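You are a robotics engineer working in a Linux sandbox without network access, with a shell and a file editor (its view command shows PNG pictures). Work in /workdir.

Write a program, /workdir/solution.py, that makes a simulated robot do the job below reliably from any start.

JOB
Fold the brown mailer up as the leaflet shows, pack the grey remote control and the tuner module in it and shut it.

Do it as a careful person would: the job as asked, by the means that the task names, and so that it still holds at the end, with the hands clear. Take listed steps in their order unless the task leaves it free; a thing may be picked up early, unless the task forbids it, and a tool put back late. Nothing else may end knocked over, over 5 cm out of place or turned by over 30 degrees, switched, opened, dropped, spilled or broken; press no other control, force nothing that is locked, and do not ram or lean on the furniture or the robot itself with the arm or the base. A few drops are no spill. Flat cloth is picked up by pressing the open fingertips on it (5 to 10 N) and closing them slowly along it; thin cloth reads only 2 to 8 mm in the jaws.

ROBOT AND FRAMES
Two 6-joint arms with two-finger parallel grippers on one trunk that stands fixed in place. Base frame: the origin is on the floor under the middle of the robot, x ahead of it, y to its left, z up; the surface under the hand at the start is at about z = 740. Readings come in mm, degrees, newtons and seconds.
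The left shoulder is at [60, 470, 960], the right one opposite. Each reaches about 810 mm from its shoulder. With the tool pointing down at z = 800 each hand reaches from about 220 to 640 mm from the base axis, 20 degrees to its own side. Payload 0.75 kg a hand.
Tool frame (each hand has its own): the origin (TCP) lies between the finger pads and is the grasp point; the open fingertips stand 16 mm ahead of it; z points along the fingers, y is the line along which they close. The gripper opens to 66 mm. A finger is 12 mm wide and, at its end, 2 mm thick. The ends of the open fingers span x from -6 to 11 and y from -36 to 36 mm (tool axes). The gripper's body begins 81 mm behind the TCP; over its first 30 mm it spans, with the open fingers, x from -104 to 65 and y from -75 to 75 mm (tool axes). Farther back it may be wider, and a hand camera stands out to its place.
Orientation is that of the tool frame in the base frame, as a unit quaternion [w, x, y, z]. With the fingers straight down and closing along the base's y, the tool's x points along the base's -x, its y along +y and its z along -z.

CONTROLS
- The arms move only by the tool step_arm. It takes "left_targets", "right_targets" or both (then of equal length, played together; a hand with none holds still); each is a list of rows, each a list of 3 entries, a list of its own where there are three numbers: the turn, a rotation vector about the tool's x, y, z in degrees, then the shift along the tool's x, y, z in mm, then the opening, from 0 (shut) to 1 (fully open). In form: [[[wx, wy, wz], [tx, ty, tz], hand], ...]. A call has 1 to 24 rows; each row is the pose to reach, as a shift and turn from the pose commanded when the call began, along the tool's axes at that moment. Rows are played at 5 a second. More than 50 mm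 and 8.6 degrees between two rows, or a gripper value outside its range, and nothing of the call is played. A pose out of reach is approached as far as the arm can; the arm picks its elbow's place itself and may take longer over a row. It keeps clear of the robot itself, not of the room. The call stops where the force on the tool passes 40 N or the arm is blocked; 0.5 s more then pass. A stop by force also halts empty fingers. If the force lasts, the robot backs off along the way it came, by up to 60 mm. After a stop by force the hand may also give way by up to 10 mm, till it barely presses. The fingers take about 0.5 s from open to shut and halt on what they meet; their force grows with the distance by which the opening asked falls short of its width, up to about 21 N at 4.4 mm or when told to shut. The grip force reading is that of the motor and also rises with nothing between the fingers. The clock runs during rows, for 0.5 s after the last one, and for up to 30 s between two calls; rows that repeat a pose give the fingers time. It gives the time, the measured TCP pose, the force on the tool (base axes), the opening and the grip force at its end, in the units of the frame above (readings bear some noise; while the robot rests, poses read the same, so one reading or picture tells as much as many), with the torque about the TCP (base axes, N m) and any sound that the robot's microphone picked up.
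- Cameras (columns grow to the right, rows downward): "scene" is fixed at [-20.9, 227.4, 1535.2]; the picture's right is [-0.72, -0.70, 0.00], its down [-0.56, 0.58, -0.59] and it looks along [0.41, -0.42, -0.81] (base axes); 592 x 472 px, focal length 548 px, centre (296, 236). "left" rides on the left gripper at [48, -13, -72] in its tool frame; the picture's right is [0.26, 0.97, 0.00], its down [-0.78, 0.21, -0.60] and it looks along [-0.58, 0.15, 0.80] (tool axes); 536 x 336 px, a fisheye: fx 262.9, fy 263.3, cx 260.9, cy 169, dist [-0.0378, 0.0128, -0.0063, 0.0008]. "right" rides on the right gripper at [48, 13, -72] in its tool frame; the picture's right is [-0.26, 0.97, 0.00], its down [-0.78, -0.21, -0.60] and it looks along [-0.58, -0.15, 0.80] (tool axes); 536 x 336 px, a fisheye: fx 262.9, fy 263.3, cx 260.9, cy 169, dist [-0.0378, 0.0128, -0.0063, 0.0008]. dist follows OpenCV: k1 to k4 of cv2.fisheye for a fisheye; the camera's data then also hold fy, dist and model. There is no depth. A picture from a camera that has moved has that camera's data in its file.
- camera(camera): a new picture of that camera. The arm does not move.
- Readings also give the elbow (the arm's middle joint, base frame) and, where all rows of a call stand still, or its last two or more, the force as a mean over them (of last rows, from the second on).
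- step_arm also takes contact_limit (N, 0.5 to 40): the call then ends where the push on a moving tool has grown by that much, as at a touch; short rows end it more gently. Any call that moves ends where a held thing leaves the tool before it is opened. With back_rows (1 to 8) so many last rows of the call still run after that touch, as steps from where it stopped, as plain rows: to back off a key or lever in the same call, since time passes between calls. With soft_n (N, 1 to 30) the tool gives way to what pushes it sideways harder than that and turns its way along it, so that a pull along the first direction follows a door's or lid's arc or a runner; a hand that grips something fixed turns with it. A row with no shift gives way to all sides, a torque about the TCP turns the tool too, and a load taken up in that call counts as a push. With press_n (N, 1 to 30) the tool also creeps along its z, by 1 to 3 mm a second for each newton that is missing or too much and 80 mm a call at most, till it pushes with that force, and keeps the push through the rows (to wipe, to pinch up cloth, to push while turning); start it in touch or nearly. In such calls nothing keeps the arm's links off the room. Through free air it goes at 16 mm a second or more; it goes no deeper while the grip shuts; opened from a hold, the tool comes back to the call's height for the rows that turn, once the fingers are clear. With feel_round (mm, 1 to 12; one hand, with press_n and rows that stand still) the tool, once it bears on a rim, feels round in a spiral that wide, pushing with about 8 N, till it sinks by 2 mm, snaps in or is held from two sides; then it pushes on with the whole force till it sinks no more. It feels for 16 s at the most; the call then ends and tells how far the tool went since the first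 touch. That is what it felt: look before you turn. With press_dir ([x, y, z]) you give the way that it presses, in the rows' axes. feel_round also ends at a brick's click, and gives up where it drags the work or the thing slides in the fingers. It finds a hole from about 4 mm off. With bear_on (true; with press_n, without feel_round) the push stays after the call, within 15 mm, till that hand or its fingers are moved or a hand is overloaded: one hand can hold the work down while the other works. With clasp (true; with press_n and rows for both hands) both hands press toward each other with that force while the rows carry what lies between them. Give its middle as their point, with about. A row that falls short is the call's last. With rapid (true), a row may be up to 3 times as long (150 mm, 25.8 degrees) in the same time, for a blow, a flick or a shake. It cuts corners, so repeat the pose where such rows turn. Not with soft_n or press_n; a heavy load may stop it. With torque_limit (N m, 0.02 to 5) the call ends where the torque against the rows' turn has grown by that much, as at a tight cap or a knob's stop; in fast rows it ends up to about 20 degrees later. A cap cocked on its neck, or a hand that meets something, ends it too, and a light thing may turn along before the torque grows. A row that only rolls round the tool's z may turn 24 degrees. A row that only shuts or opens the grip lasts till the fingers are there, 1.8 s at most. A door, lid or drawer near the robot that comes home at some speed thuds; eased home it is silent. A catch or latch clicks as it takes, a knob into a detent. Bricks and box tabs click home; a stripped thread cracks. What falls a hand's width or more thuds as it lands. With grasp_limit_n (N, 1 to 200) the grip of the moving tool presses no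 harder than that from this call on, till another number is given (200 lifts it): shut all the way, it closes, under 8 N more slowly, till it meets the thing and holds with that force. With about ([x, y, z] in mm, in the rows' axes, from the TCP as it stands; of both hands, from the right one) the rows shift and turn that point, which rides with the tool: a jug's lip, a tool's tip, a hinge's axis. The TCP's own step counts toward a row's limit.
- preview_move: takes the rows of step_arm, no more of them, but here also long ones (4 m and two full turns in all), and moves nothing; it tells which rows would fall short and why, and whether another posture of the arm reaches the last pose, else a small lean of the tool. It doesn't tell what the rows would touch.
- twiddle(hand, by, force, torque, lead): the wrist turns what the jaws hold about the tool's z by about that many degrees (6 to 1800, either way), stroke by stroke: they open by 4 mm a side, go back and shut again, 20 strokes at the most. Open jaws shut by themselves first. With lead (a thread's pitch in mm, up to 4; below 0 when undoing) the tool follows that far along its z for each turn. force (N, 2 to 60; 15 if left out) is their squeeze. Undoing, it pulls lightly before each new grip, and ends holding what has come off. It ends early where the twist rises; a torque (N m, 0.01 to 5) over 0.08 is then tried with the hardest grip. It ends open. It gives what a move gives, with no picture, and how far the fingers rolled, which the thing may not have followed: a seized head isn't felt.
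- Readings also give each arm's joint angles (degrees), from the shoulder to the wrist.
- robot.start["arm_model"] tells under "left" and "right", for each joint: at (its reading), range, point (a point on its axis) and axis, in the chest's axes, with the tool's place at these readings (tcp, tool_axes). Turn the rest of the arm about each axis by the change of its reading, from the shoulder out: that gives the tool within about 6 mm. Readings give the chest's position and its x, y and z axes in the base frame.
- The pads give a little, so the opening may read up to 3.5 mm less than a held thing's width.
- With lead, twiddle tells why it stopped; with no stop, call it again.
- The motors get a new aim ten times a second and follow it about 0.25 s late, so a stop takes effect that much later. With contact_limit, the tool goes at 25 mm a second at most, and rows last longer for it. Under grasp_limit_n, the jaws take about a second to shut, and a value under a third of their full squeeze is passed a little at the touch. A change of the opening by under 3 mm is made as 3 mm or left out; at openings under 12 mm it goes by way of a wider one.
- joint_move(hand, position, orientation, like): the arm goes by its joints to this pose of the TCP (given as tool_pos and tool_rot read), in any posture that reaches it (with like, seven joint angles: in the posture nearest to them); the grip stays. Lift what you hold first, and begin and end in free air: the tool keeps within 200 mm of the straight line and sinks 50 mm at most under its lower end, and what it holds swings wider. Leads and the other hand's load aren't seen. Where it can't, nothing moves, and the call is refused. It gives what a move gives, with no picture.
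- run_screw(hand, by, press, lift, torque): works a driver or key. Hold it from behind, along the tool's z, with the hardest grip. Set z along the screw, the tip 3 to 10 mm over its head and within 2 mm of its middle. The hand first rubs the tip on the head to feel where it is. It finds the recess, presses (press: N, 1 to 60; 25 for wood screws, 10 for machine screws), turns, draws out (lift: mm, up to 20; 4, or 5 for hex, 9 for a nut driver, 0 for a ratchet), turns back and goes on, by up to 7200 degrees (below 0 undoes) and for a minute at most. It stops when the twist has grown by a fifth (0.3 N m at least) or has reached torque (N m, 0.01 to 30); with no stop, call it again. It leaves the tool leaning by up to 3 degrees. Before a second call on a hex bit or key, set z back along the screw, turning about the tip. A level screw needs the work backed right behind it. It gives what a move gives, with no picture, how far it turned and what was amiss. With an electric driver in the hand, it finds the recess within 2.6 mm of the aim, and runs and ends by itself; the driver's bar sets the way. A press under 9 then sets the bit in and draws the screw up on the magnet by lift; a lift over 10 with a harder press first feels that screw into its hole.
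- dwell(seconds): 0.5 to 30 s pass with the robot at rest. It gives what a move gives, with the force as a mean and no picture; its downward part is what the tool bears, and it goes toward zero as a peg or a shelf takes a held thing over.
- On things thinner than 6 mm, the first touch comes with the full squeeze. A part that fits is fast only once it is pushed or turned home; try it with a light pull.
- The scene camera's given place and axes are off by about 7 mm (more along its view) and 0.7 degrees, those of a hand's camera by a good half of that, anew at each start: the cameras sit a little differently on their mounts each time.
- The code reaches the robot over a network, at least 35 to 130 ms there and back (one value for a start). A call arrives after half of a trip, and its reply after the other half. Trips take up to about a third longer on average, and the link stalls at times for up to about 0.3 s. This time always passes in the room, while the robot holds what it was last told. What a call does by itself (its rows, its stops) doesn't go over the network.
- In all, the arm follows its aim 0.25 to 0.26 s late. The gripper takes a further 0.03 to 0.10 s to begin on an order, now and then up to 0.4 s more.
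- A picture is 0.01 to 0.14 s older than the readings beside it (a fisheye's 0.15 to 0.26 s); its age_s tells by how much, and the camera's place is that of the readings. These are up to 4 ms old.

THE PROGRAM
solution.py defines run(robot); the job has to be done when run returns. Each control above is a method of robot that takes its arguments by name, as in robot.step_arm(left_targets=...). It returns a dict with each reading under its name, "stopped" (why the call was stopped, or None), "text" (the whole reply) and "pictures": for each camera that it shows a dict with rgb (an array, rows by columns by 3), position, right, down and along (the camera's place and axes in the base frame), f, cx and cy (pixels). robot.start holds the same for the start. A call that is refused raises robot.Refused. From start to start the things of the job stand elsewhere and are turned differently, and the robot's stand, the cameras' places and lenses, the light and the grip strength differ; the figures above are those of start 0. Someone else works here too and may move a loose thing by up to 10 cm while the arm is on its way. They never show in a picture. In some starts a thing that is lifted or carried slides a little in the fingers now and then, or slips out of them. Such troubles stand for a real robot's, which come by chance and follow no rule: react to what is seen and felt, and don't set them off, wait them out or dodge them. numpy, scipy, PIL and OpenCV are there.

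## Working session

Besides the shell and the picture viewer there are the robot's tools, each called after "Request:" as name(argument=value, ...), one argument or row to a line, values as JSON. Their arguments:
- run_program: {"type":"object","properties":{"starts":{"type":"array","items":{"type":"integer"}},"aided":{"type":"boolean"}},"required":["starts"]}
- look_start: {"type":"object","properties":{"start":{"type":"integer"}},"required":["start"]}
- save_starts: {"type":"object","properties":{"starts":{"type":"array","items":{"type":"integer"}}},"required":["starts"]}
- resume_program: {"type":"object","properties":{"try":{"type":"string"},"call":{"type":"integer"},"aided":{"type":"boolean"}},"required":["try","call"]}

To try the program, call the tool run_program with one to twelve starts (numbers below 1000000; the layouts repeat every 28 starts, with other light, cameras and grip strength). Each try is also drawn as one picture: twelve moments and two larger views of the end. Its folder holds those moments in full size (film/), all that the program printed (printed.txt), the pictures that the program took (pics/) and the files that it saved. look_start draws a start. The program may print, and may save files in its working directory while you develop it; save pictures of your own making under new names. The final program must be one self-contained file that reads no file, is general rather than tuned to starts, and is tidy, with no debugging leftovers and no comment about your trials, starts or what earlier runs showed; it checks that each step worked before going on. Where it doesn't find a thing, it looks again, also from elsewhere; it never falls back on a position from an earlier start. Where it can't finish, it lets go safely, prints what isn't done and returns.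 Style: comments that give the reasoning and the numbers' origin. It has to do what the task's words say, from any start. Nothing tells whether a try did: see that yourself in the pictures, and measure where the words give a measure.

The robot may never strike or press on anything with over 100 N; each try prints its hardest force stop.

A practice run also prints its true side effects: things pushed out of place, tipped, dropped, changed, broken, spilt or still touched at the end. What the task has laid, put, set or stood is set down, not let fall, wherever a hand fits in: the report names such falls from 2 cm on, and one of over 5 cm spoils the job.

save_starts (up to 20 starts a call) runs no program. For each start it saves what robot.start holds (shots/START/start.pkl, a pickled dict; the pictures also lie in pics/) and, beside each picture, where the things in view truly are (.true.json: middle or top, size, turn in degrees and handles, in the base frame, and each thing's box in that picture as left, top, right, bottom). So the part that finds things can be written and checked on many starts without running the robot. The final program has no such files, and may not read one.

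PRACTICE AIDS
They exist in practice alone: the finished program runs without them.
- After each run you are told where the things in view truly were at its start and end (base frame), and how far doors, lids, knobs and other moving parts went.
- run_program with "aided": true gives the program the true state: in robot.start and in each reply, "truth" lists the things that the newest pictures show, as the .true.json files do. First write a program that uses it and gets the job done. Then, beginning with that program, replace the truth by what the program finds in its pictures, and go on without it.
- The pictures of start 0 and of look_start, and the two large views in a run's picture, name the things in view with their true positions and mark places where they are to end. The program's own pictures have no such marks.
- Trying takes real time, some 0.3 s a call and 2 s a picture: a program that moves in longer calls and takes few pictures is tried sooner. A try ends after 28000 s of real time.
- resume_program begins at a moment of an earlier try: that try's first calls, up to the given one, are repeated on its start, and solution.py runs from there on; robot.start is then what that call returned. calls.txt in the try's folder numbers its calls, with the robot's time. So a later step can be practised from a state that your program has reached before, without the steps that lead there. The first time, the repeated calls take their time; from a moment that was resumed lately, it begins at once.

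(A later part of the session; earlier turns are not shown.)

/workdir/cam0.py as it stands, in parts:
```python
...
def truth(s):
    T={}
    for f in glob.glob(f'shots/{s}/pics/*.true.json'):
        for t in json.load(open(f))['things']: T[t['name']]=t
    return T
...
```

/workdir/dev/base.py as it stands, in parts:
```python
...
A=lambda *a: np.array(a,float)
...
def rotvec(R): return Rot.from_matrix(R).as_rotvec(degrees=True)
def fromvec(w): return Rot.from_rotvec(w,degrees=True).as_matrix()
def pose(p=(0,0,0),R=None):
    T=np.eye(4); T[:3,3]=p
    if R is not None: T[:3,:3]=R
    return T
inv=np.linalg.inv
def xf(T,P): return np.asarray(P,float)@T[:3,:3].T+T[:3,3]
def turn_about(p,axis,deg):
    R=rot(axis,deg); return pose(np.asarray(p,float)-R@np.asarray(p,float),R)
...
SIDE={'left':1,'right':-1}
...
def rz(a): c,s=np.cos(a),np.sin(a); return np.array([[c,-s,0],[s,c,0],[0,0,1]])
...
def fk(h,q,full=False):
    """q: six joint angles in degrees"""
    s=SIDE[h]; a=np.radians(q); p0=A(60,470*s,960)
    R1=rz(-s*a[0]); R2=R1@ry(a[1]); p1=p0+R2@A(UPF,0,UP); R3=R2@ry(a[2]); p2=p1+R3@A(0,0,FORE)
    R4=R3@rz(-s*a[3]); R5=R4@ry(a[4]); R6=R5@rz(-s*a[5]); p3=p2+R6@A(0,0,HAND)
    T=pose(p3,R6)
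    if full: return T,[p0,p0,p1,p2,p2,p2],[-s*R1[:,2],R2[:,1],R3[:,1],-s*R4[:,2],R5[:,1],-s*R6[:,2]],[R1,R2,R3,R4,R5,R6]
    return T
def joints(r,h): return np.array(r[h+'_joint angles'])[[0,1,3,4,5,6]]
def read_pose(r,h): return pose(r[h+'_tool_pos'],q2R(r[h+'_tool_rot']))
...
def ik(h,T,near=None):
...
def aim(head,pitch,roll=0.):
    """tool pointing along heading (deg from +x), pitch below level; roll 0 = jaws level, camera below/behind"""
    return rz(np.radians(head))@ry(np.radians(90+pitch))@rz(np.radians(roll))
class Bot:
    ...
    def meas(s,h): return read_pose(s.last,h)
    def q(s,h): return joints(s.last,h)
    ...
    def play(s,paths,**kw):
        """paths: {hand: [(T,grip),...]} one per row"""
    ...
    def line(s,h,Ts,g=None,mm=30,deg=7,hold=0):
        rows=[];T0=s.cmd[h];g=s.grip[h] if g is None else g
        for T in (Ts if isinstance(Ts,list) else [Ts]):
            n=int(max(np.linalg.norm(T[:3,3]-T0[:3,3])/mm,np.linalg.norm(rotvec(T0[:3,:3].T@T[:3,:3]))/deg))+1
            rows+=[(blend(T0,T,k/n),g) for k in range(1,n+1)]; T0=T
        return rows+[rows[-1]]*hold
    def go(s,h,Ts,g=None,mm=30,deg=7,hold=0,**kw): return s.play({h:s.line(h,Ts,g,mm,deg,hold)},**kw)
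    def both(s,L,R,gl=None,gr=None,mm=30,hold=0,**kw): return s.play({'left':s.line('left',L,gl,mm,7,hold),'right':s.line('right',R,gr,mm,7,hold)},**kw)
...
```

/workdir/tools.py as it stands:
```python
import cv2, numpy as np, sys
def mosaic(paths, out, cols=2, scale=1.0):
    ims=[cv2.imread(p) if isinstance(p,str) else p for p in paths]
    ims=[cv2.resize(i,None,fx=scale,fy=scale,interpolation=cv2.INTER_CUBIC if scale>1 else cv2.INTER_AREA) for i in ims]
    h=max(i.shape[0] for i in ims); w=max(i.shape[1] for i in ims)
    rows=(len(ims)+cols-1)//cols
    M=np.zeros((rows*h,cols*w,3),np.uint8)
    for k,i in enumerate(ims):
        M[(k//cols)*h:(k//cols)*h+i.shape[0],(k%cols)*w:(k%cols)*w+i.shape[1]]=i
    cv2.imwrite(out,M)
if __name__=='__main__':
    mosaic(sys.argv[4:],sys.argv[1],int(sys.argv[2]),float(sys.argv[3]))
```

View /workdir/v/a.png

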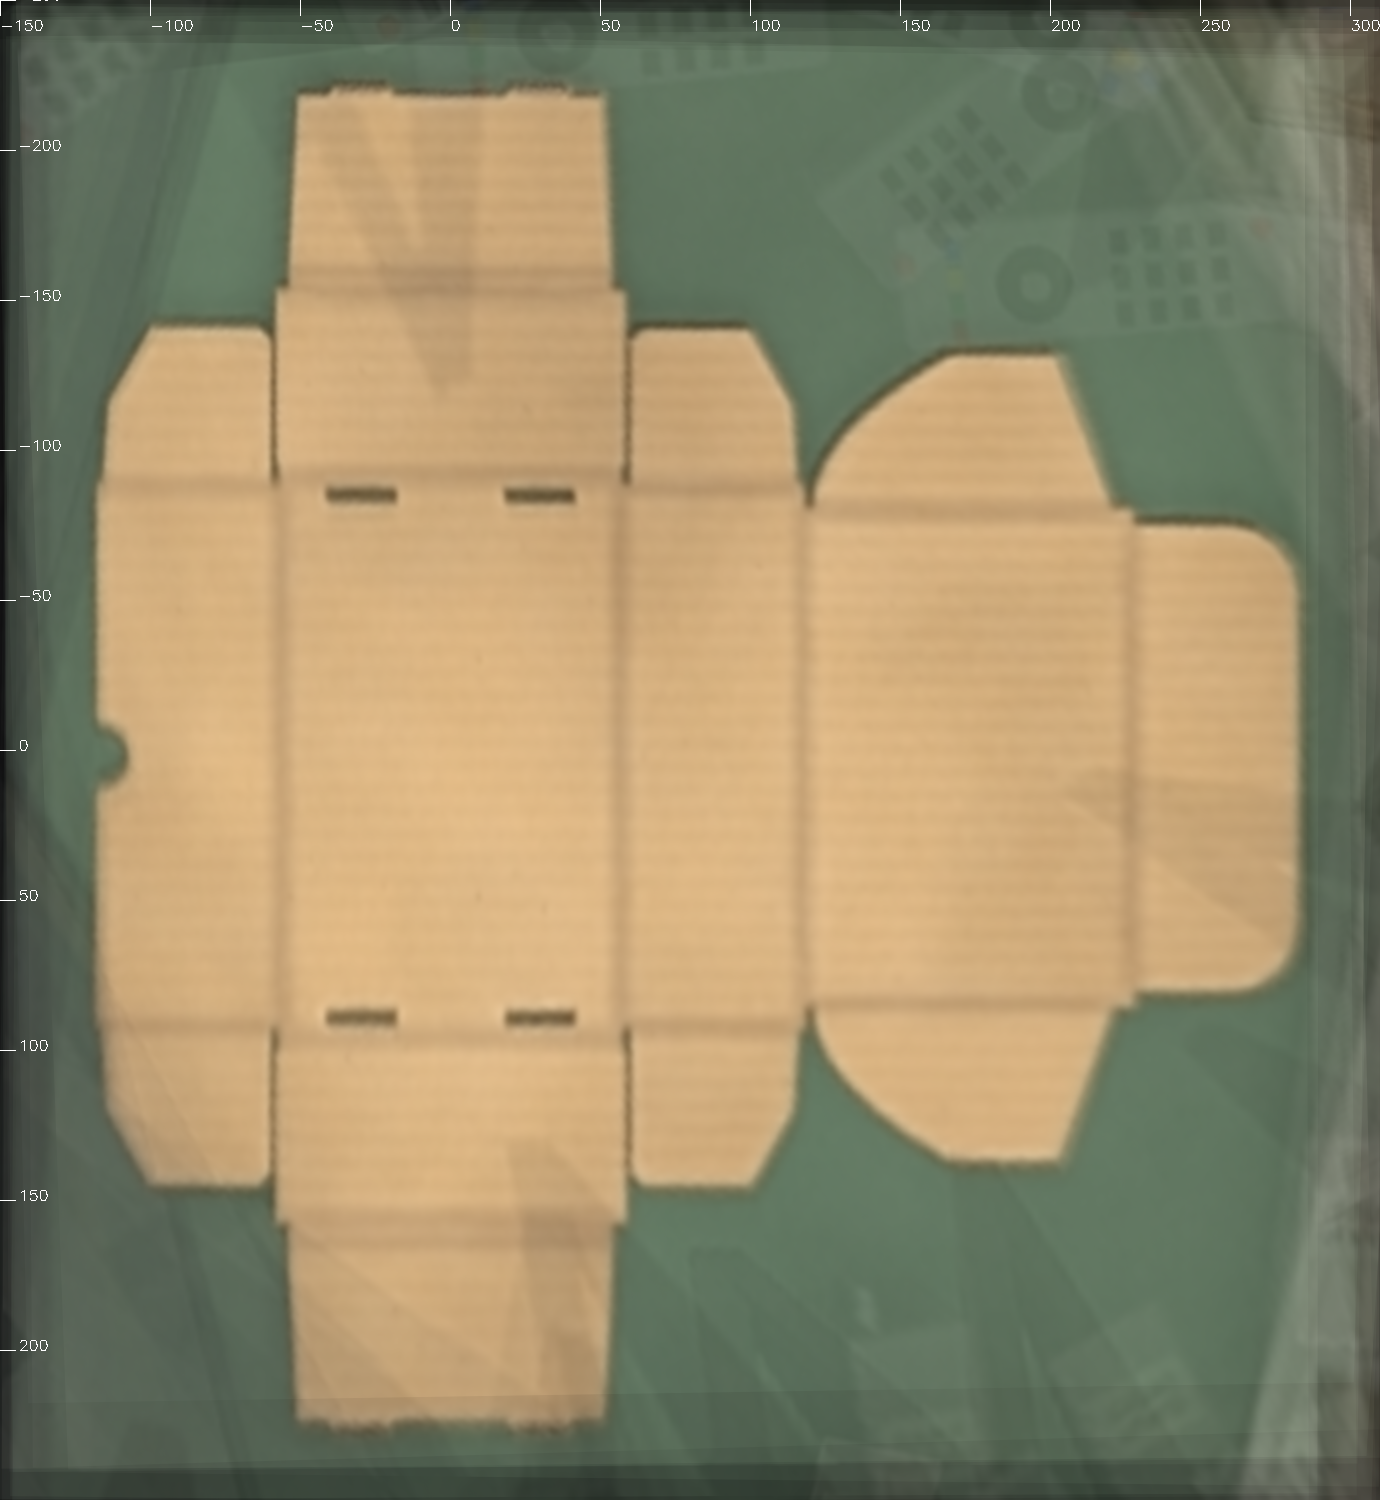

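```bash
cd /workdir; cat > dev/model.py <<'E'
TABLE=740.; CARD=2.8
def _mirror(P): return [(x,-y) for x,y in P]
def _back(P): return [(-x,y) for x,y in P]
def _sym(P): return P+_mirror(P)[::-1]
_EAR=[(60.5,90),(60.5,140),(63,143),(99.5,143),(113.3,118.5),(115.3,90)]
PANELS={'floor':(None,None,None,_sym([(-56.4,93.3),(56.4,93.3)])),
 'front':('floor',(-56.4,0),(0,1),_sym([(-107.5,0.1),(-108.8,5),(-112.5,8.7),(-117.5,10),(-117.5,90),(-56.4,90)])),
 'back':('floor',(56.4,0),(0,-1),_sym([(56.4,90),(117.6,90)])),
 'lid':('back',(117.6,0),(0,-1),_sym([(117.6,82.4),(227.2,82.4)])),
 'tuck':('lid',(227.2,0),(0,-1),_sym([(227.2,78.5),(260,78.5),(268.4,76.8),(275.6,72),(280.3,65),(282,56.5)]))}
for _n,_s in(('L',1),('R',-1)):
    _m=(lambda P:P) if _s>0 else _mirror
    PANELS['fear'+_n]=('front',(0,90*_s),(_s,0),_m(_back(_EAR)))
    PANELS['bear'+_n]=('back',(0,90*_s),(_s,0),_m(_EAR))
    PANELS['outer'+_n]=('floor',(0,93.3*_s),(_s,0),_m([(-58,93.3),(-58,154.4),(58,154.4),(58,93.3)]))
    PANELS['top'+_n]=('outer'+_n,(0,154.4*_s),(_s,0),_m([(-54,154.4),(-54,161.2),(54,161.2),(54,154.4)]))
    PANELS['inner'+_n]=('top'+_n,(0,161.2*_s),(_s,0),_m([(-54,161.2),(-51,221),(-40,221),(-38,224),(-21,224),(-19,221),(19,221),(21,224),(38,224),(40,221),(51,221),(54,161.2)]))
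    PANELS['wing'+_n]=('lid',(0,82.4*_s),(_s,0),_m([(120.7,82.4),(122.3,92),(127.5,103.5),(136.5,114),(149.5,125),(166,135),(202.5,135),(220.5,82.4)]))
HINGES=[n for n in PANELS if n!='floor']
def panel_poses(B,ang):
    """B: pose of the box frame (origin on the table under the floor's middle)"""
    T={'floor':B@pose((0,0,CARD/2))}
    for n in HINGES:
        par,p,a,_=PANELS[n]; T[n]=T[par]@turn_about((*p,0),(*a,0),ang.get(n,0.))
    return T
def box_pose(x,y,yaw): return pose((x,y,TABLE),rz(np.radians(yaw)))
def cam_pose(pic):
    U,_,V=np.linalg.svd(np.c_[pic['right'],pic['down'],pic['along']]); return pose(pic['position'],U@V)
def lens(pic,q):
    if 'dist' in pic:
        r=np.hypot(q[...,0],q[...,1])+1e-9; th=np.arctan2(r,q[...,2]); k=pic['dist']; t2=th*th
        td=th*(1+t2*(k[0]+t2*(k[1]+t2*(k[2]+t2*k[3]))))
        return np.stack([pic['f']*td*q[...,0]/r+pic['cx'],pic['fy']*td*q[...,1]/r+pic['cy']],-1)
    z=np.maximum(q[...,2],1.)
    return np.stack([pic['f']*q[...,0]/z+pic['cx'],pic['f']*q[...,1]/z+pic['cy']],-1)
def project(pic,C,P): return lens(pic,(np.asarray(P,float)-C[:3,3])@C[:3,:3])
def rays(pic,uv):
    uv=np.asarray(uv,float); x=(uv[...,0]-pic['cx'])/pic['f']; y=(uv[...,1]-pic['cy'])/pic.get('fy',pic['f'])
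    if 'dist' not in pic:
        d=np.stack([x,y,np.ones_like(x)],-1); return d/np.linalg.norm(d,axis=-1,keepdims=True)
    td=np.hypot(x,y)+1e-9; th=td.copy(); k=pic['dist']
    for _ in range(6): t2=th*th; th=td/(1+t2*(k[0]+t2*(k[1]+t2*(k[2]+t2*k[3]))))
    return np.stack([np.sin(th)*x/td,np.sin(th)*y/td,np.cos(th)],-1)
def dense(P,step=3.):
    P=np.array(P,float); out=[]
    for a,b in zip(P,np.roll(P,-1,0)):
        n=int(np.linalg.norm(b-a)/step)+1; out+=[a+(b-a)*k/n for k in range(n)]
    return np.array(out)
def overlay(pic,C,B,ang,scale=1,col=(0,255,255),im=None):
    if im is None: im=cv2.resize(pic['rgb'][...,::-1],None,fx=scale,fy=scale,interpolation=cv2.INTER_CUBIC)
    T=panel_poses(B,ang)
    for n in PANELS:
        P=dense(PANELS[n][3]); P=xf(T[n],np.c_[P,np.full(len(P),CARD/2)]); q=(P-C[:3,3])@C[:3,:3]
        uv=(lens(pic,q)+.5)*scale-.5; ok=q[:,2]>5
        for i in range(len(P)):
            if ok[i] and ok[i-1] and abs(uv[i]).max()<5000: cv2.line(im,tuple((uv[i-1]*16).astype(int)),tuple((uv[i]*16).astype(int)),col,1,cv2.LINE_AA,4)
    return im
TNAME={'front':'front wall','back':'back wall','lid':'lid','tuck':'tuck flap'}
for _n,_w in(('L','left'),('R','right')):
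    for _k,_v in dict(fear='front ear',bear='back ear',outer='outer wall',top='wall top',inner='inner wall',wing='lid wing').items(): TNAME[_k+_n]=_w+' '+_v
def true_box(truth,ang=None):
    T={t['name']:t for t in (truth['things'] if isinstance(truth,dict) else truth)}; ang=dict(ang or {})
    for n in HINGES:
        t=T.get('brown mailer '+TNAME[n])
        if t: ang[n]=t['now']
    m=T.get('brown mailer')
    return (box_pose(m['centre'][0],m['centre'][1],m['yaw']+90) if m else None),ang
E
cat > dv.py <<'E'
import glob,sys,os,json
exec(open('/workdir/dev/base.py').read()); exec(open('/workdir/dev/model.py').read())
from tools import mosaic
def rundir(n=None):
    ds=sorted(glob.glob('/workdir/runs/*')); return ds[-1] if n is None else [d for d in ds if os.path.basename(d).startswith('%03d_'%n)][0]
def load(n=None): return pickle.load(open(rundir(n)+'/log.pkl','rb'))
E
python3 - <<'E'
from dv import *
L=load(4); ims=[]
for e in L:
    if e['kind']=='pic' and e['cam']=='left':
        pic=e['r']['pictures']['left']; B,ang=true_box(e['r']['truth'])
        ims.append(overlay(pic,cam_pose(pic),box_pose(372,-4,0.4),{}))
mosaic([ims[i] for i in (0,1,2,3,4,10,12,13,14)],'v/a.png',3,1)
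print([ (k) for k in L[1]['r']])
E
```

```text
['stopped', 'taken', 'truth', 'pictures']
```

View /workdir/v/a.png

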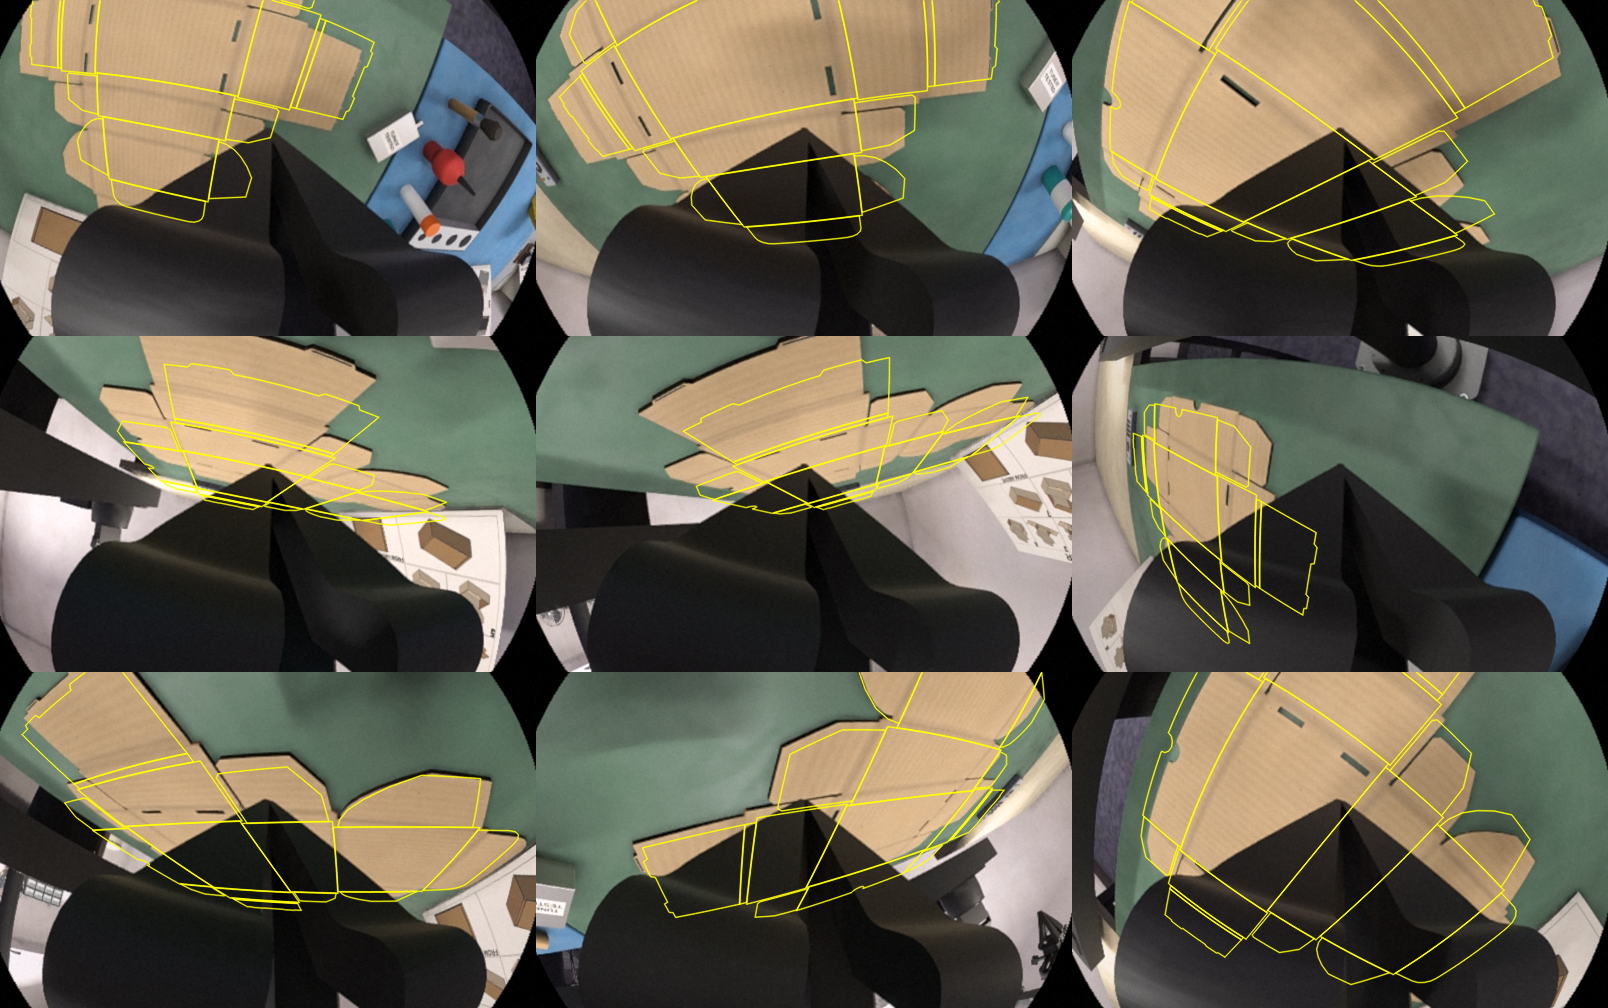

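```bash
cd /workdir; cat > dev/fit0.py <<'E'
from scipy.ndimage import map_coordinates
def flat_outline(step=4.):
    polys={n:np.array(PANELS[n][3],np.float32) for n in PANELS}; P=[];N=[]
    for n,poly in polys.items():
        sg=np.sign(cv2.contourArea(poly,True))
        for a,b in zip(poly,np.roll(poly,-1,0)):
            L=np.linalg.norm(b-a)
            if L<3: continue
            t=(b-a)/L; nn=sg*A(t[1],-t[0]); k=max(1,int(L/step))
            for i in range(k):
                p=a+(b-a)*(i+.5)/k
                if all(cv2.pointPolygonTest(o,tuple(map(float,p+nn*d)),True)<-1 for o in polys.values() for d in(2,5)): P.append(p);N.append(nn)
    return np.array(P,float),np.array(N)
OUT,OUTN=flat_outline()
def brownness(rgb):
    f=cv2.GaussianBlur(rgb.astype(np.float32),(0,0),.7)
    return (f[...,0]-f[...,1])+0.0*(f[...,1]-f[...,2])
def flat_matches(pic,C,B,rad,mask=None):
    rgb=pic['rgb'].astype(np.float32); H,W=rgb.shape[:2]
    P=xf(B,np.c_[OUT,np.full(len(OUT),CARD)]); Tn=np.c_[-OUTN[:,1],OUTN[:,0],0*OUTN[:,0]]@B[:3,:3].T; Nn=np.c_[OUTN,0*OUTN[:,0]]@B[:3,:3].T
    uv=project(pic,C,P); t=project(pic,C,P+Tn)-uv; o=project(pic,C,P+Nn)-uv
    n=np.c_[t[:,1],-t[:,0]]; n/=np.linalg.norm(n,axis=1,keepdims=True); n*=np.sign((n*o).sum(1))[:,None]
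    ok=(uv[:,0]>3)&(uv[:,0]<W-4)&(uv[:,1]>3)&(uv[:,1]<H-4)&(((P-C[:3,3])@C[:3,2])>10)
    s=np.arange(-rad-4,rad+4.01,.5); Q=uv[:,None]+n[:,None]*s[None,:,None]
    S=np.stack([map_coordinates(rgb[...,c],[Q[...,1],Q[...,0]],order=1,mode='nearest') for c in range(3)],-1)
    R=S[...,0]; card=(S[...,0]-S[...,1]>0.06*S[...,0])&(S[...,1]-S[...,2]>.08*S[...,0])&(R>70)
    g=R[:,6:-10]-R[:,10:-6]; sc=g*card[:,2:-14]*(~card[:,13:-3]|(R[:,12:-4]<.6*R[:,2:-14]))
    if mask is not None:
        m=map_coordinates(mask.astype(np.uint8),[Q[...,1],Q[...,0]],order=0,cval=1)>0; sc=sc*~m[:,8:-8]
    k=np.argmax(sc*np.exp(-(s[8:-8]/rad)**2),1); i=np.arange(len(k)); ok&=sc[i,k]>15
    k=np.clip(k,1,g.shape[1]-2); den=g[i,k-1]-2*g[i,k]+g[i,k+1]; sub=np.clip(np.where(den<0,.5*(g[i,k-1]-g[i,k+1])/np.minimum(den,-1e-6),0),-1,1)
    d=s[8:-8][k]+.5*sub
    return P[ok],(uv+n*d[:,None])[ok],n[ok]
def finger_mask(rgb):
    d=(cv2.GaussianBlur(rgb,(0,0),1).max(-1)<62).astype(np.uint8); d=cv2.morphologyEx(d,cv2.MORPH_OPEN,np.ones((7,7),np.uint8))
    return cv2.dilate(d,np.ones((9,9),np.uint8))>0
def fit_cam(pic,B,C0=None,rads=(40,30,20,12,8,5,3,3)):
    C0=cam_pose(pic) if C0 is None else C0; x=np.zeros(6); mask=finger_mask(pic['rgb'])
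    mk=lambda x:C0@pose(x[:3],fromvec(x[3:]))
    for rad in rads:
        P,uv,n=flat_matches(pic,mk(x),B,rad,mask)
        f=lambda x:np.r_[((project(pic,mk(x),P)-uv)*n).sum(1),x[:3]/20*rad/3,x[3:]/6*rad/3]
        r=least_squares(f,x,loss='cauchy',f_scale=rad/5); x=r.x
    e=r.fun[:-6]; sd=np.sqrt(np.diag(inv(r.jac.T@r.jac)))*.5
    return mk(x),len(e),np.median(abs(e)),sd
E
echo "exec(open('/workdir/dev/fit0.py').read())" >> dv.py
python3 - <<'E'
from dv import *
np.set_printoptions(precision=1,suppress=True,linewidth=200)
L=load(4); ims=[]
for e in L:
    if e['kind']=='pic' and e['cam']!='scene':
        h=e['cam'];pic=e['r']['pictures'][h]; B,ang=true_box(e['r']['truth'])
        if B is None: continue
        B=B@pose(R=rz(np.radians(.45)))
        C,n,m,sd=fit_cam(pic,B); T=read_pose(e['read'],h); Tt=C@inv(cam_pose(pic))@T
        print(h[0],joints(e['read'],h),n,round(m,2),'dp',Tt[:3,3]-T[:3,3],'dw',rotvec(Tt[:3,:3]@T[:3,:3].T),'dw tool',rotvec(T[:3,:3].T@Tt[:3,:3]),'sd',sd[:3].max().round(1))
        ims.append(overlay(pic,C,B,{}))
mosaic([ims[i] for i in (0,1,2,3,11,12)],'v/a.png',3,1)
E
```

```text
l [50.1 25.8 74.5  0.1 79.5 50. ] 174 0.14 dp [ 5.1  9.5 -7.1] dw [0.6 5.2 0.9] dw tool [-0.6  5.2 -0.9] sd 0.7
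l [54.4 31.6 82.6 -4.9 56.4 27.4] 169 0.11 dp [  8.5   9.1 -10.2] dw [1.1 4.7 1.9] dw tool [ 0.9  4.6 -2.1] sd 0.6
l [ 46.6  27.9 107.6  10.6  26.5 -22.1] 107 0.38 dp [-26.6   1.9  -9.2] dw [ -6.1 -14.6   5.3] dw tool [-10.7 -12.7  -1.8] sd 0.4
l [  18.1   26.9  125.9   80.2   43.6 -142. ] 307 0.16 dp [ 15.  -15.9   6.4] dw [-4.6  1.5  1.4] dw tool [-0.  -4.6 -2.1] sd 0.1
l [  18.1   27.   125.7   79.    43.7 -175. ] 318 0.18 dp [ 13.4 -15.7   5.8] dw [-4.8  1.6  1.4] dw tool [-2.7 -4.  -2.1] sd 0.1
l [  18.1   27.   125.3   77.5   43.7 -175.6] 315 0.18 dp [ 13.2 -16.    5.6] dw [-4.8  1.6  1.4] dw tool [-2.8 -4.  -2.1] sd 0.1
l [  18.1   27.   125.2   77.6   43.7 -175.8] 314 0.19 dp [ 13.3 -16.    5.8] dw [-4.8  1.4  1.3] dw tool [-2.9 -4.  -1.8] sd 0.1
l [  18.1   30.8  126.4   82.3   46.9 -175.4] 332 0.18 dp [ 15.4 -16.4   8.2] dw [-4.8  1.1  1.6] dw tool [-2.8 -4.  -1.6] sd 0.1
l [  18.    30.9  126.4   82.1   47.1 -175.4] 327 0.17 dp [ 15.2 -16.1   7.6] dw [-4.8  1.5  1.9] dw tool [-2.8 -4.1 -2.1] sd 0.1
l [  18.    30.9  126.4   81.5   47.1 -175.6] 325 0.18 dp [ 14.8 -16.3   7.4] dw [-4.8  1.4  1.8] dw tool [-2.8 -4.1 -1.9] sd 0.1
l [ 24.5   7.1 144.2  58.5  40.7 -32.6] 190 0.08 dp [  9.5 -15.   -0.8] dw [-3.7  3.4  1.2] dw tool [ 4.3  1.9 -2.1] sd 0.7
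l [  6.6  32.3 131.   70.4  52.4 -90.4] 194 0.08 dp [ 17.  -16.9   5.9] dw [-4.3  1.3  2.2] dw tool [ 3.7 -2.9 -1.7] sd 0.6
l [  26.4   46.7   76.1   33.6   63.6 -109.9] 238 0.17 dp [ 0.3 -5.2 -0. ] dw [-2.4  4.   0.2] dw tool [ 1.9 -4.  -1.3] sd 0.1
l [  26.6   47.    75.    33.1   64.2 -175.1] 184 0.12 dp [-1.3 -2.9 -1. ] dw [-2.6  4.3  0.4] dw tool [-3.2 -3.5 -1.6] sd 0.2
l [ 47.1  52.4  46.4   5.1  92.3 -22.1] 145 0.13 dp [ 1.5  8.4 -4.9] dw [0.3 4.9 0.5] dw tool [ 4.5  2.  -0.2] sd 0.4
l [  47.2   52.9   45.5    5.1   92.9 -111.5] 131 0.16 dp [-2.   9.6 -3.7] dw [-0.   4.4  0.5] dw tool [ 1.6 -4.2 -0.1] sd 0.7
l [50.5 57.3 35.4 -0.5 90.9 41.2] 123 0.23 dp [ 4.  10.5 -6.3] dw [0.8 4.9 0.5] dw tool [ 0.   5.  -0.2] sd 0.8
l [ 48.7  61.7  16.8   1.9 108.8  56.4] 139 0.14 dp [ -4.5  22.2 -21.1] dw [ 2.9  7.  -0.8] dw tool [-3.9  6.5  1. ] sd 0.7
r [49.8 25.8 74.9  0.4 79.3 49.6] 179 0.14 dp [-1.4  6.9  1.8] dw [2.1 0.  3.8] dw tool [-2.   0.  -3.8] sd 0.7
r [54.3 31.9 82.2 -4.7 56.7 27.2] 173 0.17 dp [-2.7  5.8  2. ] dw [ 1.4 -0.3  3.6] dw tool [-1.7 -0.9 -3.4] sd 0.5
r [ 46.7  28.1 107.8  11.   25.9 -22.4] 172 0.15 dp [-1.6  3.7  2.7] dw [ 0.8 -2.1  2.7] dw tool [ 0.4 -1.7 -3.1] sd 0.2
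r [  18.2   27.1  125.7   80.4   43.4 -141.6] 251 0.16 dp [-1.4 -4.2 -2.1] dw [-1.1 -3.9  0.9] dw tool [ 2.1  1.1 -3.5] sd 0.1
r [  18.    27.3  125.7   79.2   43.7 -172.3] 250 0.15 dp [-1.1 -5.5 -2.9] dw [-0.9 -4.   0.9] dw tool [ 1.4  1.9 -3.5] sd 0.2
r [ 18.   27.3 125.6  78.9  43.8   4.7] 173 0.15 dp [ 4.5 -3.8 -1. ] dw [-0.4 -3.4  1.3] dw tool [-1.  -1.2 -3.3] sd 0.3
r [28.  47.5 84.  48.8 54.7 46.9] 126 0.22 dp [4.7 0.4 0.6] dw [ 1.9 -3.2  1.5] dw tool [-2.1 -0.  -3.5] sd 0.2
r [ 36.7  65.4  42.9  25.6  64.9 103.6] 69 0.12 dp [1.1 3.2 3.2] dw [ 2.8 -2.9  3.1] dw tool [-1.9  2.  -4.3] sd 0.9
r [36.9 65.5 42.7 25.4 64.5 14.3] 112 0.23 dp [-0.2  5.7  3.6] dw [ 1.9 -2.6  3. ] dw tool [-1.2 -1.4 -3.9] sd 0.4
r [ 37.7  65.3  42.4  25.5  65.1 -75.5] 80 0.09 dp [-2.9  3.5  2.5] dw [ 2.  -3.   2.9] dw tool [ 1.9 -1.1 -4.1] sd 0.4
r [45.  57.4 48.1 18.4 81.6 53.1] 164 0.19 dp [0.3 8.1 1.5] dw [ 3.1 -0.9  3.9] dw tool [-1.8  0.1 -4.7] sd 0.4
r [ 26.8  53.9  72.4  47.5  59.3 -39.1] 106 0.1 dp [1.8 3.9 2.6] dw [ 1.8 -3.5  2.3] dw tool [ 0.  -1.6 -4.3] sd 0.3
r [  27.5   47.9   74.7   32.7   64.4 -109. ] 187 0.19 dp [-0.4  0.7  0.7] dw [ 2.2 -3.3  2.6] dw tool [ 2.2 -0.1 -4.2] sd 0.1
r [  27.6   47.8   74.7   32.4   64.5 -173. ] 158 0.19 dp [ 3.  -0.1 -1.1] dw [ 2.6 -3.7  2.2] dw tool [ 1.6  2.4 -4.1] sd 0.2
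r [ 48.3  52.   46.3   4.   92.5 -22.2] 150 0.14 dp [-4.4  4.6 -0.2] dw [2.8 0.  4.1] dw tool [-0.3 -2.  -4.5] sd 0.4
r [  48.4   52.3   45.8    4.2   92.6 -111.6] 126 0.2 dp [-3.7  0.9  0.2] dw [ 3.1 -0.6  4.2] dw tool [ 2.5  0.1 -4.6] sd 0.7
r [51.8 56.5 36.2 -1.6 90.4 41.2] 145 0.15 dp [-1.8  7.2  0.6] dw [2.2 0.6 4.5] dw tool [-2.2 -0.  -4.5] sd 0.5
r [ 49.7  62.3  14.6   1.2 110.4  56.3] 165 0.17 dp [ 1.3 10.4  4.6] dw [ 3.  -0.2  4.7] dw tool [-2.6 -0.3 -4.9] sd 0.7
```

View /workdir/v/a.png

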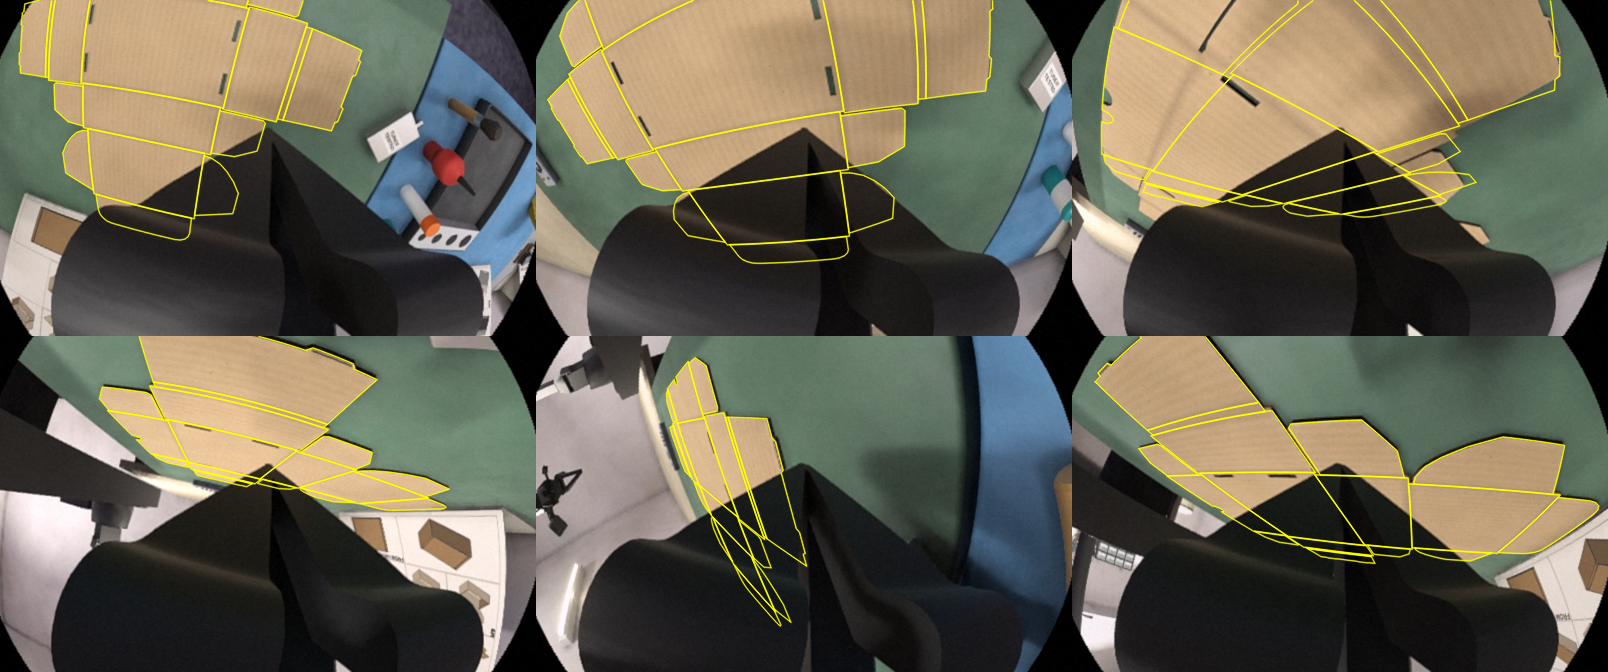

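```bash
cd /workdir; cat > an1.py <<'E'
from dv import *
np.set_printoptions(precision=2,suppress=True,linewidth=200)
L=load(4); D={'left':[],'right':[]}
for e in L:
    if e['kind']=='pic' and e['cam']!='scene':
        h=e['cam'];pic=e['r']['pictures'][h]; B,ang=true_box(e['r']['truth'])
        if B is None: continue
        B=B@pose(R=rz(np.radians(.45)))
        C,n,m,sd=fit_cam(pic,B); T=read_pose(e['read'],h)
        if m<.3: D[h].append((joints(e['read'],h),T,inv(T)@cam_pose(pic),C,B[:2,3],e['cmd'][h]))
def grav(h,q):
    T,P,Ax,R=fk(h,q,True); pts=[((P[1]+P[2])/2,.8,1),(P[2]+(P[3]-P[2])*.45,.75,2),(P[3]+T[:3,2]*90,.9,4)]
    return np.array([sum(np.cross(c-P[j],A(0,0,-9.81*m))@Ax[j]/1000 for c,m,k in pts if k>=j or (k==4 and j<5)) for j in range(6)])
for h in D:
    d=[x for x in D[h] if abs(x[4]-D[h][0][4]).max()<1.5]; print(h,len(d),len(D[h]))
    X=np.mean([x[2] for x in d],0); print(X[:3,3],np.std([x[2] for x in d],0)[:3,3])
    for use in ('off','off+sag','off+sag+base'):
        def res(x):
            out=[]
            for q,T,X,C,_,_ in d:
                dq=x[:6]+(grav(h,q)*x[12:18] if 'sag' in use else 0)
                Tt=fk(h,q+dq)@inv(fk(h,q))@T
                if 'base' in use: Tt=turn_about((60,470*SIDE[h],960),x[21:24]+1e-9,np.linalg.norm(x[21:24]))@Tt; Tt[:3,3]+=x[18:21]
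                E=inv(C)@Tt@X@pose(x[6:9],fromvec(x[9:12])); E=X@E@inv(X)
                out+=list(E[:3,3])+list(rotvec(E[:3,:3])*3)
            return np.r_[out,x*.05]
        r=least_squares(res,np.zeros(24),loss='soft_l1'); e=r.fun[:-24].reshape(-1,6)
        print(use,'off',r.x[:6],'cam',r.x[6:12],'sag',r.x[12:18],'base',r.x[18:],'\n rms',np.sqrt((e**2).mean(0))/[1,1,1,3,3,3])
    print(e/[1,1,1,3,3,3])
E
python3 an1.py
```

```text
left 17 17
[ 48.66 -12.79 -72.13] [0.46 0.46 0.38]
off off [-1.63  1.41 -2.32  2.66  4.58 -3.3 ] cam [-1.04 -2.57 10.08  0.23  1.45 -2.34] sag [0. 0. 0. 0. 0. 0.] base [0. 0. 0. 0. 0. 0.] 
 rms [1.65 1.85 3.71 0.76 0.61 0.46]
off+sag off [-1.84  2.28 -1.65  2.75  5.18 -5.46] cam [-2.54 -2.2  10.4   0.48  2.53 -3.7 ] sag [-0.   -0.09 -0.42 -0.85  0.24  0.  ] base [0. 0. 0. 0. 0. 0.] 
 rms [1.42 1.59 3.76 0.83 0.52 0.31]
off+sag+base off [-0.49 -0.34 -0.27  2.87  4.34  1.92] cam [ 0.92 -6.16 12.27  0.15 -1.13  2.06] sag [-0.    0.01 -0.18  0.8   0.31  0.  ] base [12.11  2.77  1.22 -0.16  0.69  0.49] 
 rms [0.9  1.76 4.11 0.64 0.39 0.15]
[[  0.43   0.37   0.64  -0.    -0.05  -0.05]
 [ -0.17  -0.14   0.13  -0.19   0.15  -0.11]
 [ -0.39   0.56   0.17  -0.02  -0.11   0.08]
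 [ -0.26   0.65   0.07  -0.08   0.01   0.11]
 [ -0.13   0.18  -0.24  -0.02  -0.     0.04]
 [ -0.07   0.05  -0.16   0.04  -0.01  -0.17]
 [  0.48  -0.59   0.34  -0.09  -0.03  -0.25]
 [ -0.09  -0.2    0.27  -0.09   0.02   0.2 ]
 [  0.06  -0.05   0.01  -0.1    0.02  -0.03]
 [  1.03  -0.32  -1.13  -0.07   0.21  -0.04]
 [  0.51   0.65  -0.73   0.12   0.06  -0.04]
 [  0.     0.05   0.17   0.06   0.1    0.09]
 [  0.12   0.18   0.02   0.1   -0.     0.37]
 [  0.17  -0.89   0.09  -0.17   0.02   0.11]
 [ -0.2   -0.09   0.13  -0.    -0.21   0.06]
 [ -0.11   0.77   1.09   0.17   0.2   -0.09]
 [ -3.43  -7.03 -16.85   2.61  -1.53  -0.27]]
right 7 18
[ 48.19  12.93 -71.39] [0.41 0.44 0.08]
off off [-0.11 -0.76  1.14  1.44 -2.01  1.91] cam [-2.57 -0.29  0.51  0.1   3.76 -5.31] sag [0. 0. 0. 0. 0. 0.] base [0. 0. 0. 0. 0. 0.] 
 rms [0.5  1.12 0.78 0.2  0.31 0.24]
off+sag off [-0.21 -1.24  1.68  1.65 -1.81 -0.88] cam [-0.32 -1.16  0.96  0.08  2.09 -3.2 ] sag [-0.    0.06 -0.22  1.06  0.13  0.  ] base [0. 0. 0. 0. 0. 0.] 
 rms [0.6  1.11 0.48 0.22 0.28 0.18]
off+sag+base off [-0.25  0.09 -0.16  1.04 -1.63 -2.25] cam [ 1.23 -0.83  1.21  0.33  1.16 -1.99] sag [ 0.    0.02 -0.1   0.15  0.06  0.  ] base [-7.21 -2.35  1.57  0.25  0.17 -0.25] 
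 rms [0.14 0.37 0.22 0.08 0.05 0.07]
[[-0.08 -0.66  0.4  -0.13 -0.03  0.  ]
 [-0.17  0.59  0.03  0.12  0.03 -0.01]
 [-0.17  0.09 -0.05 -0.02  0.11  0.02]
 [ 0.05 -0.13 -0.41 -0.04 -0.02  0.09]
 [ 0.11  0.01 -0.05  0.05 -0.02  0.07]
 [ 0.25 -0.22  0.01 -0.03 -0.03 -0.07]
 [ 0.01  0.3   0.06  0.05 -0.02 -0.12]]
```

```bash
cd /workdir; cat > dev/e2.py <<'E'
def run(robot):
    b=Bot(robot); h='right'
    park={h:pose((330,330*SIDE[h],1000),aim(0,90)) for h in SIDE}
    b.both(park['left'],park['right'],0,0)
    T0=pose((370,-100,850),aim(70,60)); b.go(h,T0)
    q0=ik(h,T0,b.q(h)); out=[]
    def goq(q,n=3,hold=0):
        qa=ik(h,b.cmd[h],b.q(h))
        b.play({h:[(fk(h,qa+(q-qa)*k/n),0) for k in list(range(1,n+1))+[n]*hold]})
        out.append((q-q0,ik(h,b.meas(h),b.q(h))-q,b.last[h+'_ft_force'],b.last['t']))
    for sg,n,hold in((1,3,0),(-1,3,0),(1,3,5),(-1,3,5),(1,12,0),(-1,12,0),(1,2,0),(-1,2,0)):
        goq(q0+sg*4,3); goq(q0,n,hold)
    for d in (.2,.4,.6,.8,1,1.2,1.4,1.6,1.8,2.0,1.5,1,.5,0): goq(q0+d,1)
    for k in range(2):
      goq(q0+4)
      amp=A(1,1.5,1.5,2,2,2)
      b.play({h:[(fk(h,q0+amp*a),0) for a in ((0,-1,-1,.8,.8,-.6,-.6,.4,.4,-.2,-.2,0,0) if k else (0,-1,.9,-.8,.7,-.6,.5,-.4,.3,-.2,.1,0,0))]})
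      out.append((q0*0+99,ik(h,b.meas(h),b.q(h))-q0,b.last[h+'_ft_force'],b.last['t']))
    pickle.dump(out,open('out.pkl','wb'))
    import os
    print(os.getcwd(),os.path.exists('/workdir/dv.py'))
E
cat dev/base.py dev/e2.py > solution.py
```

```text
(no output)
```

Request:
run_program(
  starts=[10],
)

```text
start 10: the program crashed; ended at 44 s after 34 calls; force stops 0; side effects: none; picture: runs/005_start10/film.png
truly, at the start (base frame, mm): brown mailer middle [372.0, -4.0, 741.0], turned -90.0 degrees; grey remote control middle [371.0, -353.0, 749.0], turned 87.0 degrees; brown mailer inside top [376.0, -3.0, 743.0], turned -90.0 degrees; tuner module middle [395.0, 300.0, 748.0], turned 51.0 degrees; brown mailer right front ear middle [287.0, -119.0, 741.0], turned to -0.0 degrees (shut 90.0, open 0.0); brown mailer right outer wall middle [372.0, -128.0, 741.0], turned to -0.0 degrees (shut 90.0, open 0.0); brown mailer right wall top middle [373.0, -161.0, 741.0], turned to 0.0 degrees (shut 90.0, open 0.0); brown mailer right inner wall middle [373.0, -195.0, 741.0], turned to 0.0 degrees (shut 90.0, open 0.0); brown mailer left front ear middle [285.0, 111.0, 741.0], turned to -0.0 degrees (shut 90.0, open 0.0); brown mailer front wall middle [285.0, -4.0, 741.0], turned to 0.0 degrees (shut 90.0, open 0.0); brown mailer left outer wall middle [371.0, 120.0, 741.0], turned to -0.0 degrees (shut 90.0, open 0.0); brown mailer right back ear middle [458.0, -118.0, 741.0], turned to 0.0 degrees (shut 90.0, open 0.0); brown mailer left wall top middle [370.0, 154.0, 741.0], turned to 0.0 degrees (shut 90.0, open 0.0); brown mailer left inner wall middle [370.0, 188.0, 741.0], turned to 0.0 degrees (shut 90.0, open 0.0); brown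 mailer back wall middle [459.0, -3.0, 741.0], turned to -0.0 degrees (shut 90.0, open 0.0); brown mailer left back ear middle [456.0, 112.0, 741.0], turned to 0.0 degrees (shut 90.0, open 0.0)
truly, at the end (base frame, mm): brown mailer middle [372.0, -4.0, 741.0], turned -90.0 degrees; grey remote control middle [371.0, -353.0, 749.0], turned 87.0 degrees; brown mailer inside top [376.0, -3.0, 743.0], turned -90.0 degrees; tuner module middle [395.0, 300.0, 748.0], turned 51.0 degrees; brown mailer right front ear middle [287.0, -119.0, 741.0], turned to -0.0 degrees (shut 90.0, open 0.0); brown mailer right outer wall middle [372.0, -128.0, 741.0], turned to -0.0 degrees (shut 90.0, open 0.0); brown mailer right wall top middle [373.0, -161.0, 741.0], turned to 0.0 degrees (shut 90.0, open 0.0); brown mailer front wall middle [285.0, -4.0, 741.0], turned to 0.0 degrees (shut 90.0, open 0.0); brown mailer right inner wall middle [373.0, -195.0, 741.0], turned to 0.0 degrees (shut 90.0, open 0.0); brown mailer right back ear middle [458.0, -118.0, 741.0], turned to 0.0 degrees (shut 90.0, open 0.0); brown mailer back wall middle [459.0, -3.0, 741.0], turned to -0.0 degrees (shut 90.0, open 0.0); lens brush middle [325.0, 377.0, 789.0], turned -90.0 degrees; brown mailer left front ear middle [285.0, 111.0, 741.0], turned to -0.0 degrees (shut 90.0, open 0.0); air blower middle [400.0, 377.0, 796.0], turned -90.0 degrees; brown mailer left outer wall middle [371.0, 120.0, 741.0], turned to -0.0 degrees (shut 90.0, open 0.0); brown mailer right lid wing middle [545.0, -107.0, 741.0], turned to 0.0 degrees (shut 90.0, open 0.0)
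truly, parts that move: brown mailer right front ear turns from 90 (shut) to 0 (open) degrees: -0 at the start, -0 to -0 on the way, -0 at the end; brown mailer right outer wall turns from 90 (shut) to 0 (open) degrees: -0 at the start, -0 to -0 on the way, -0 at the end; brown mailer right wall top turns from 90 (shut) to 0 (open) degrees: 0 at the start, 0 to 0 on the way, 0 at the end; brown mailer right inner wall turns from 90 (shut) to 0 (open) degrees: 0 at the start, 0 to 0 on the way, 0 at the end; brown mailer left front ear turns from 90 (shut) to 0 (open) degrees: -0 at the start, -0 to -0 on the way, -0 at the end; brown mailer front wall turns from 90 (shut) to 0 (open) degrees: 0 at the start, 0 to 0 on the way, 0 at the end; brown mailer left outer wall turns from 90 (shut) to 0 (open) degrees: -0 at the start, -0 to -0 on the way, -0 at the end; brown mailer right back ear turns from 90 (shut) to 0 (open) degrees: 0 at the start, 0 to 0 on the way, 0 at the end
Traceback (most recent call last):
  File "solution.py", line 112, in run
    b.play({h:[(fk(h,q0+amp*a),0) for a in ((0,-1,-1,.8,.8,-.6,-.6,.4,.4,-.2,-.2,0,0) if k else (0,-1,.9,-.8,.7,-.6,.5,-.4,.3,-.2,.1,0,0))]})
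    ~~~~~~^^^^^^^^^^^^^^^^^^^^^^^^^^^^^^^^^^^^^^^^^^^^^^^^^^^^^^^^^^^^^^^^^^^^^^^^^^^^^^^^^^^^^^^^^^^^^^^^^^^^^^^^^^^^^^^^^^^^^^^^^^^^^^^^^^^
  File "solution.py", line 76, in play
    r=s.r.step_arm(**args,**kw); s.last=r
Refused: row 1 steps farther than a row can; nothing moved
```

```bash
cd /workdir; python3 - <<'E'
from dv import *
np.set_printoptions(precision=2,suppress=True,linewidth=200)
for a,b,F,t in pickle.load(open(rundir()+'/out.pkl','rb')): print(round(a[0],1),b,F,t)
E
```

```text
Traceback (most recent call last):
  File "<stdin>", line 3, in <module>
FileNotFoundError: [Errno 2] No such file or directory: '/workdir/runs/005_start10/out.pkl'
```

```bash
cd /workdir; sed -i 's/amp=A(1,1.5,1.5,2,2,2)/amp=A(1,1.5,1.5,1.5,1.5,1.5); goq(q0)/' dev/e2.py; cat dev/base.py dev/e2.py > solution.py
```

```text
(no output)
```

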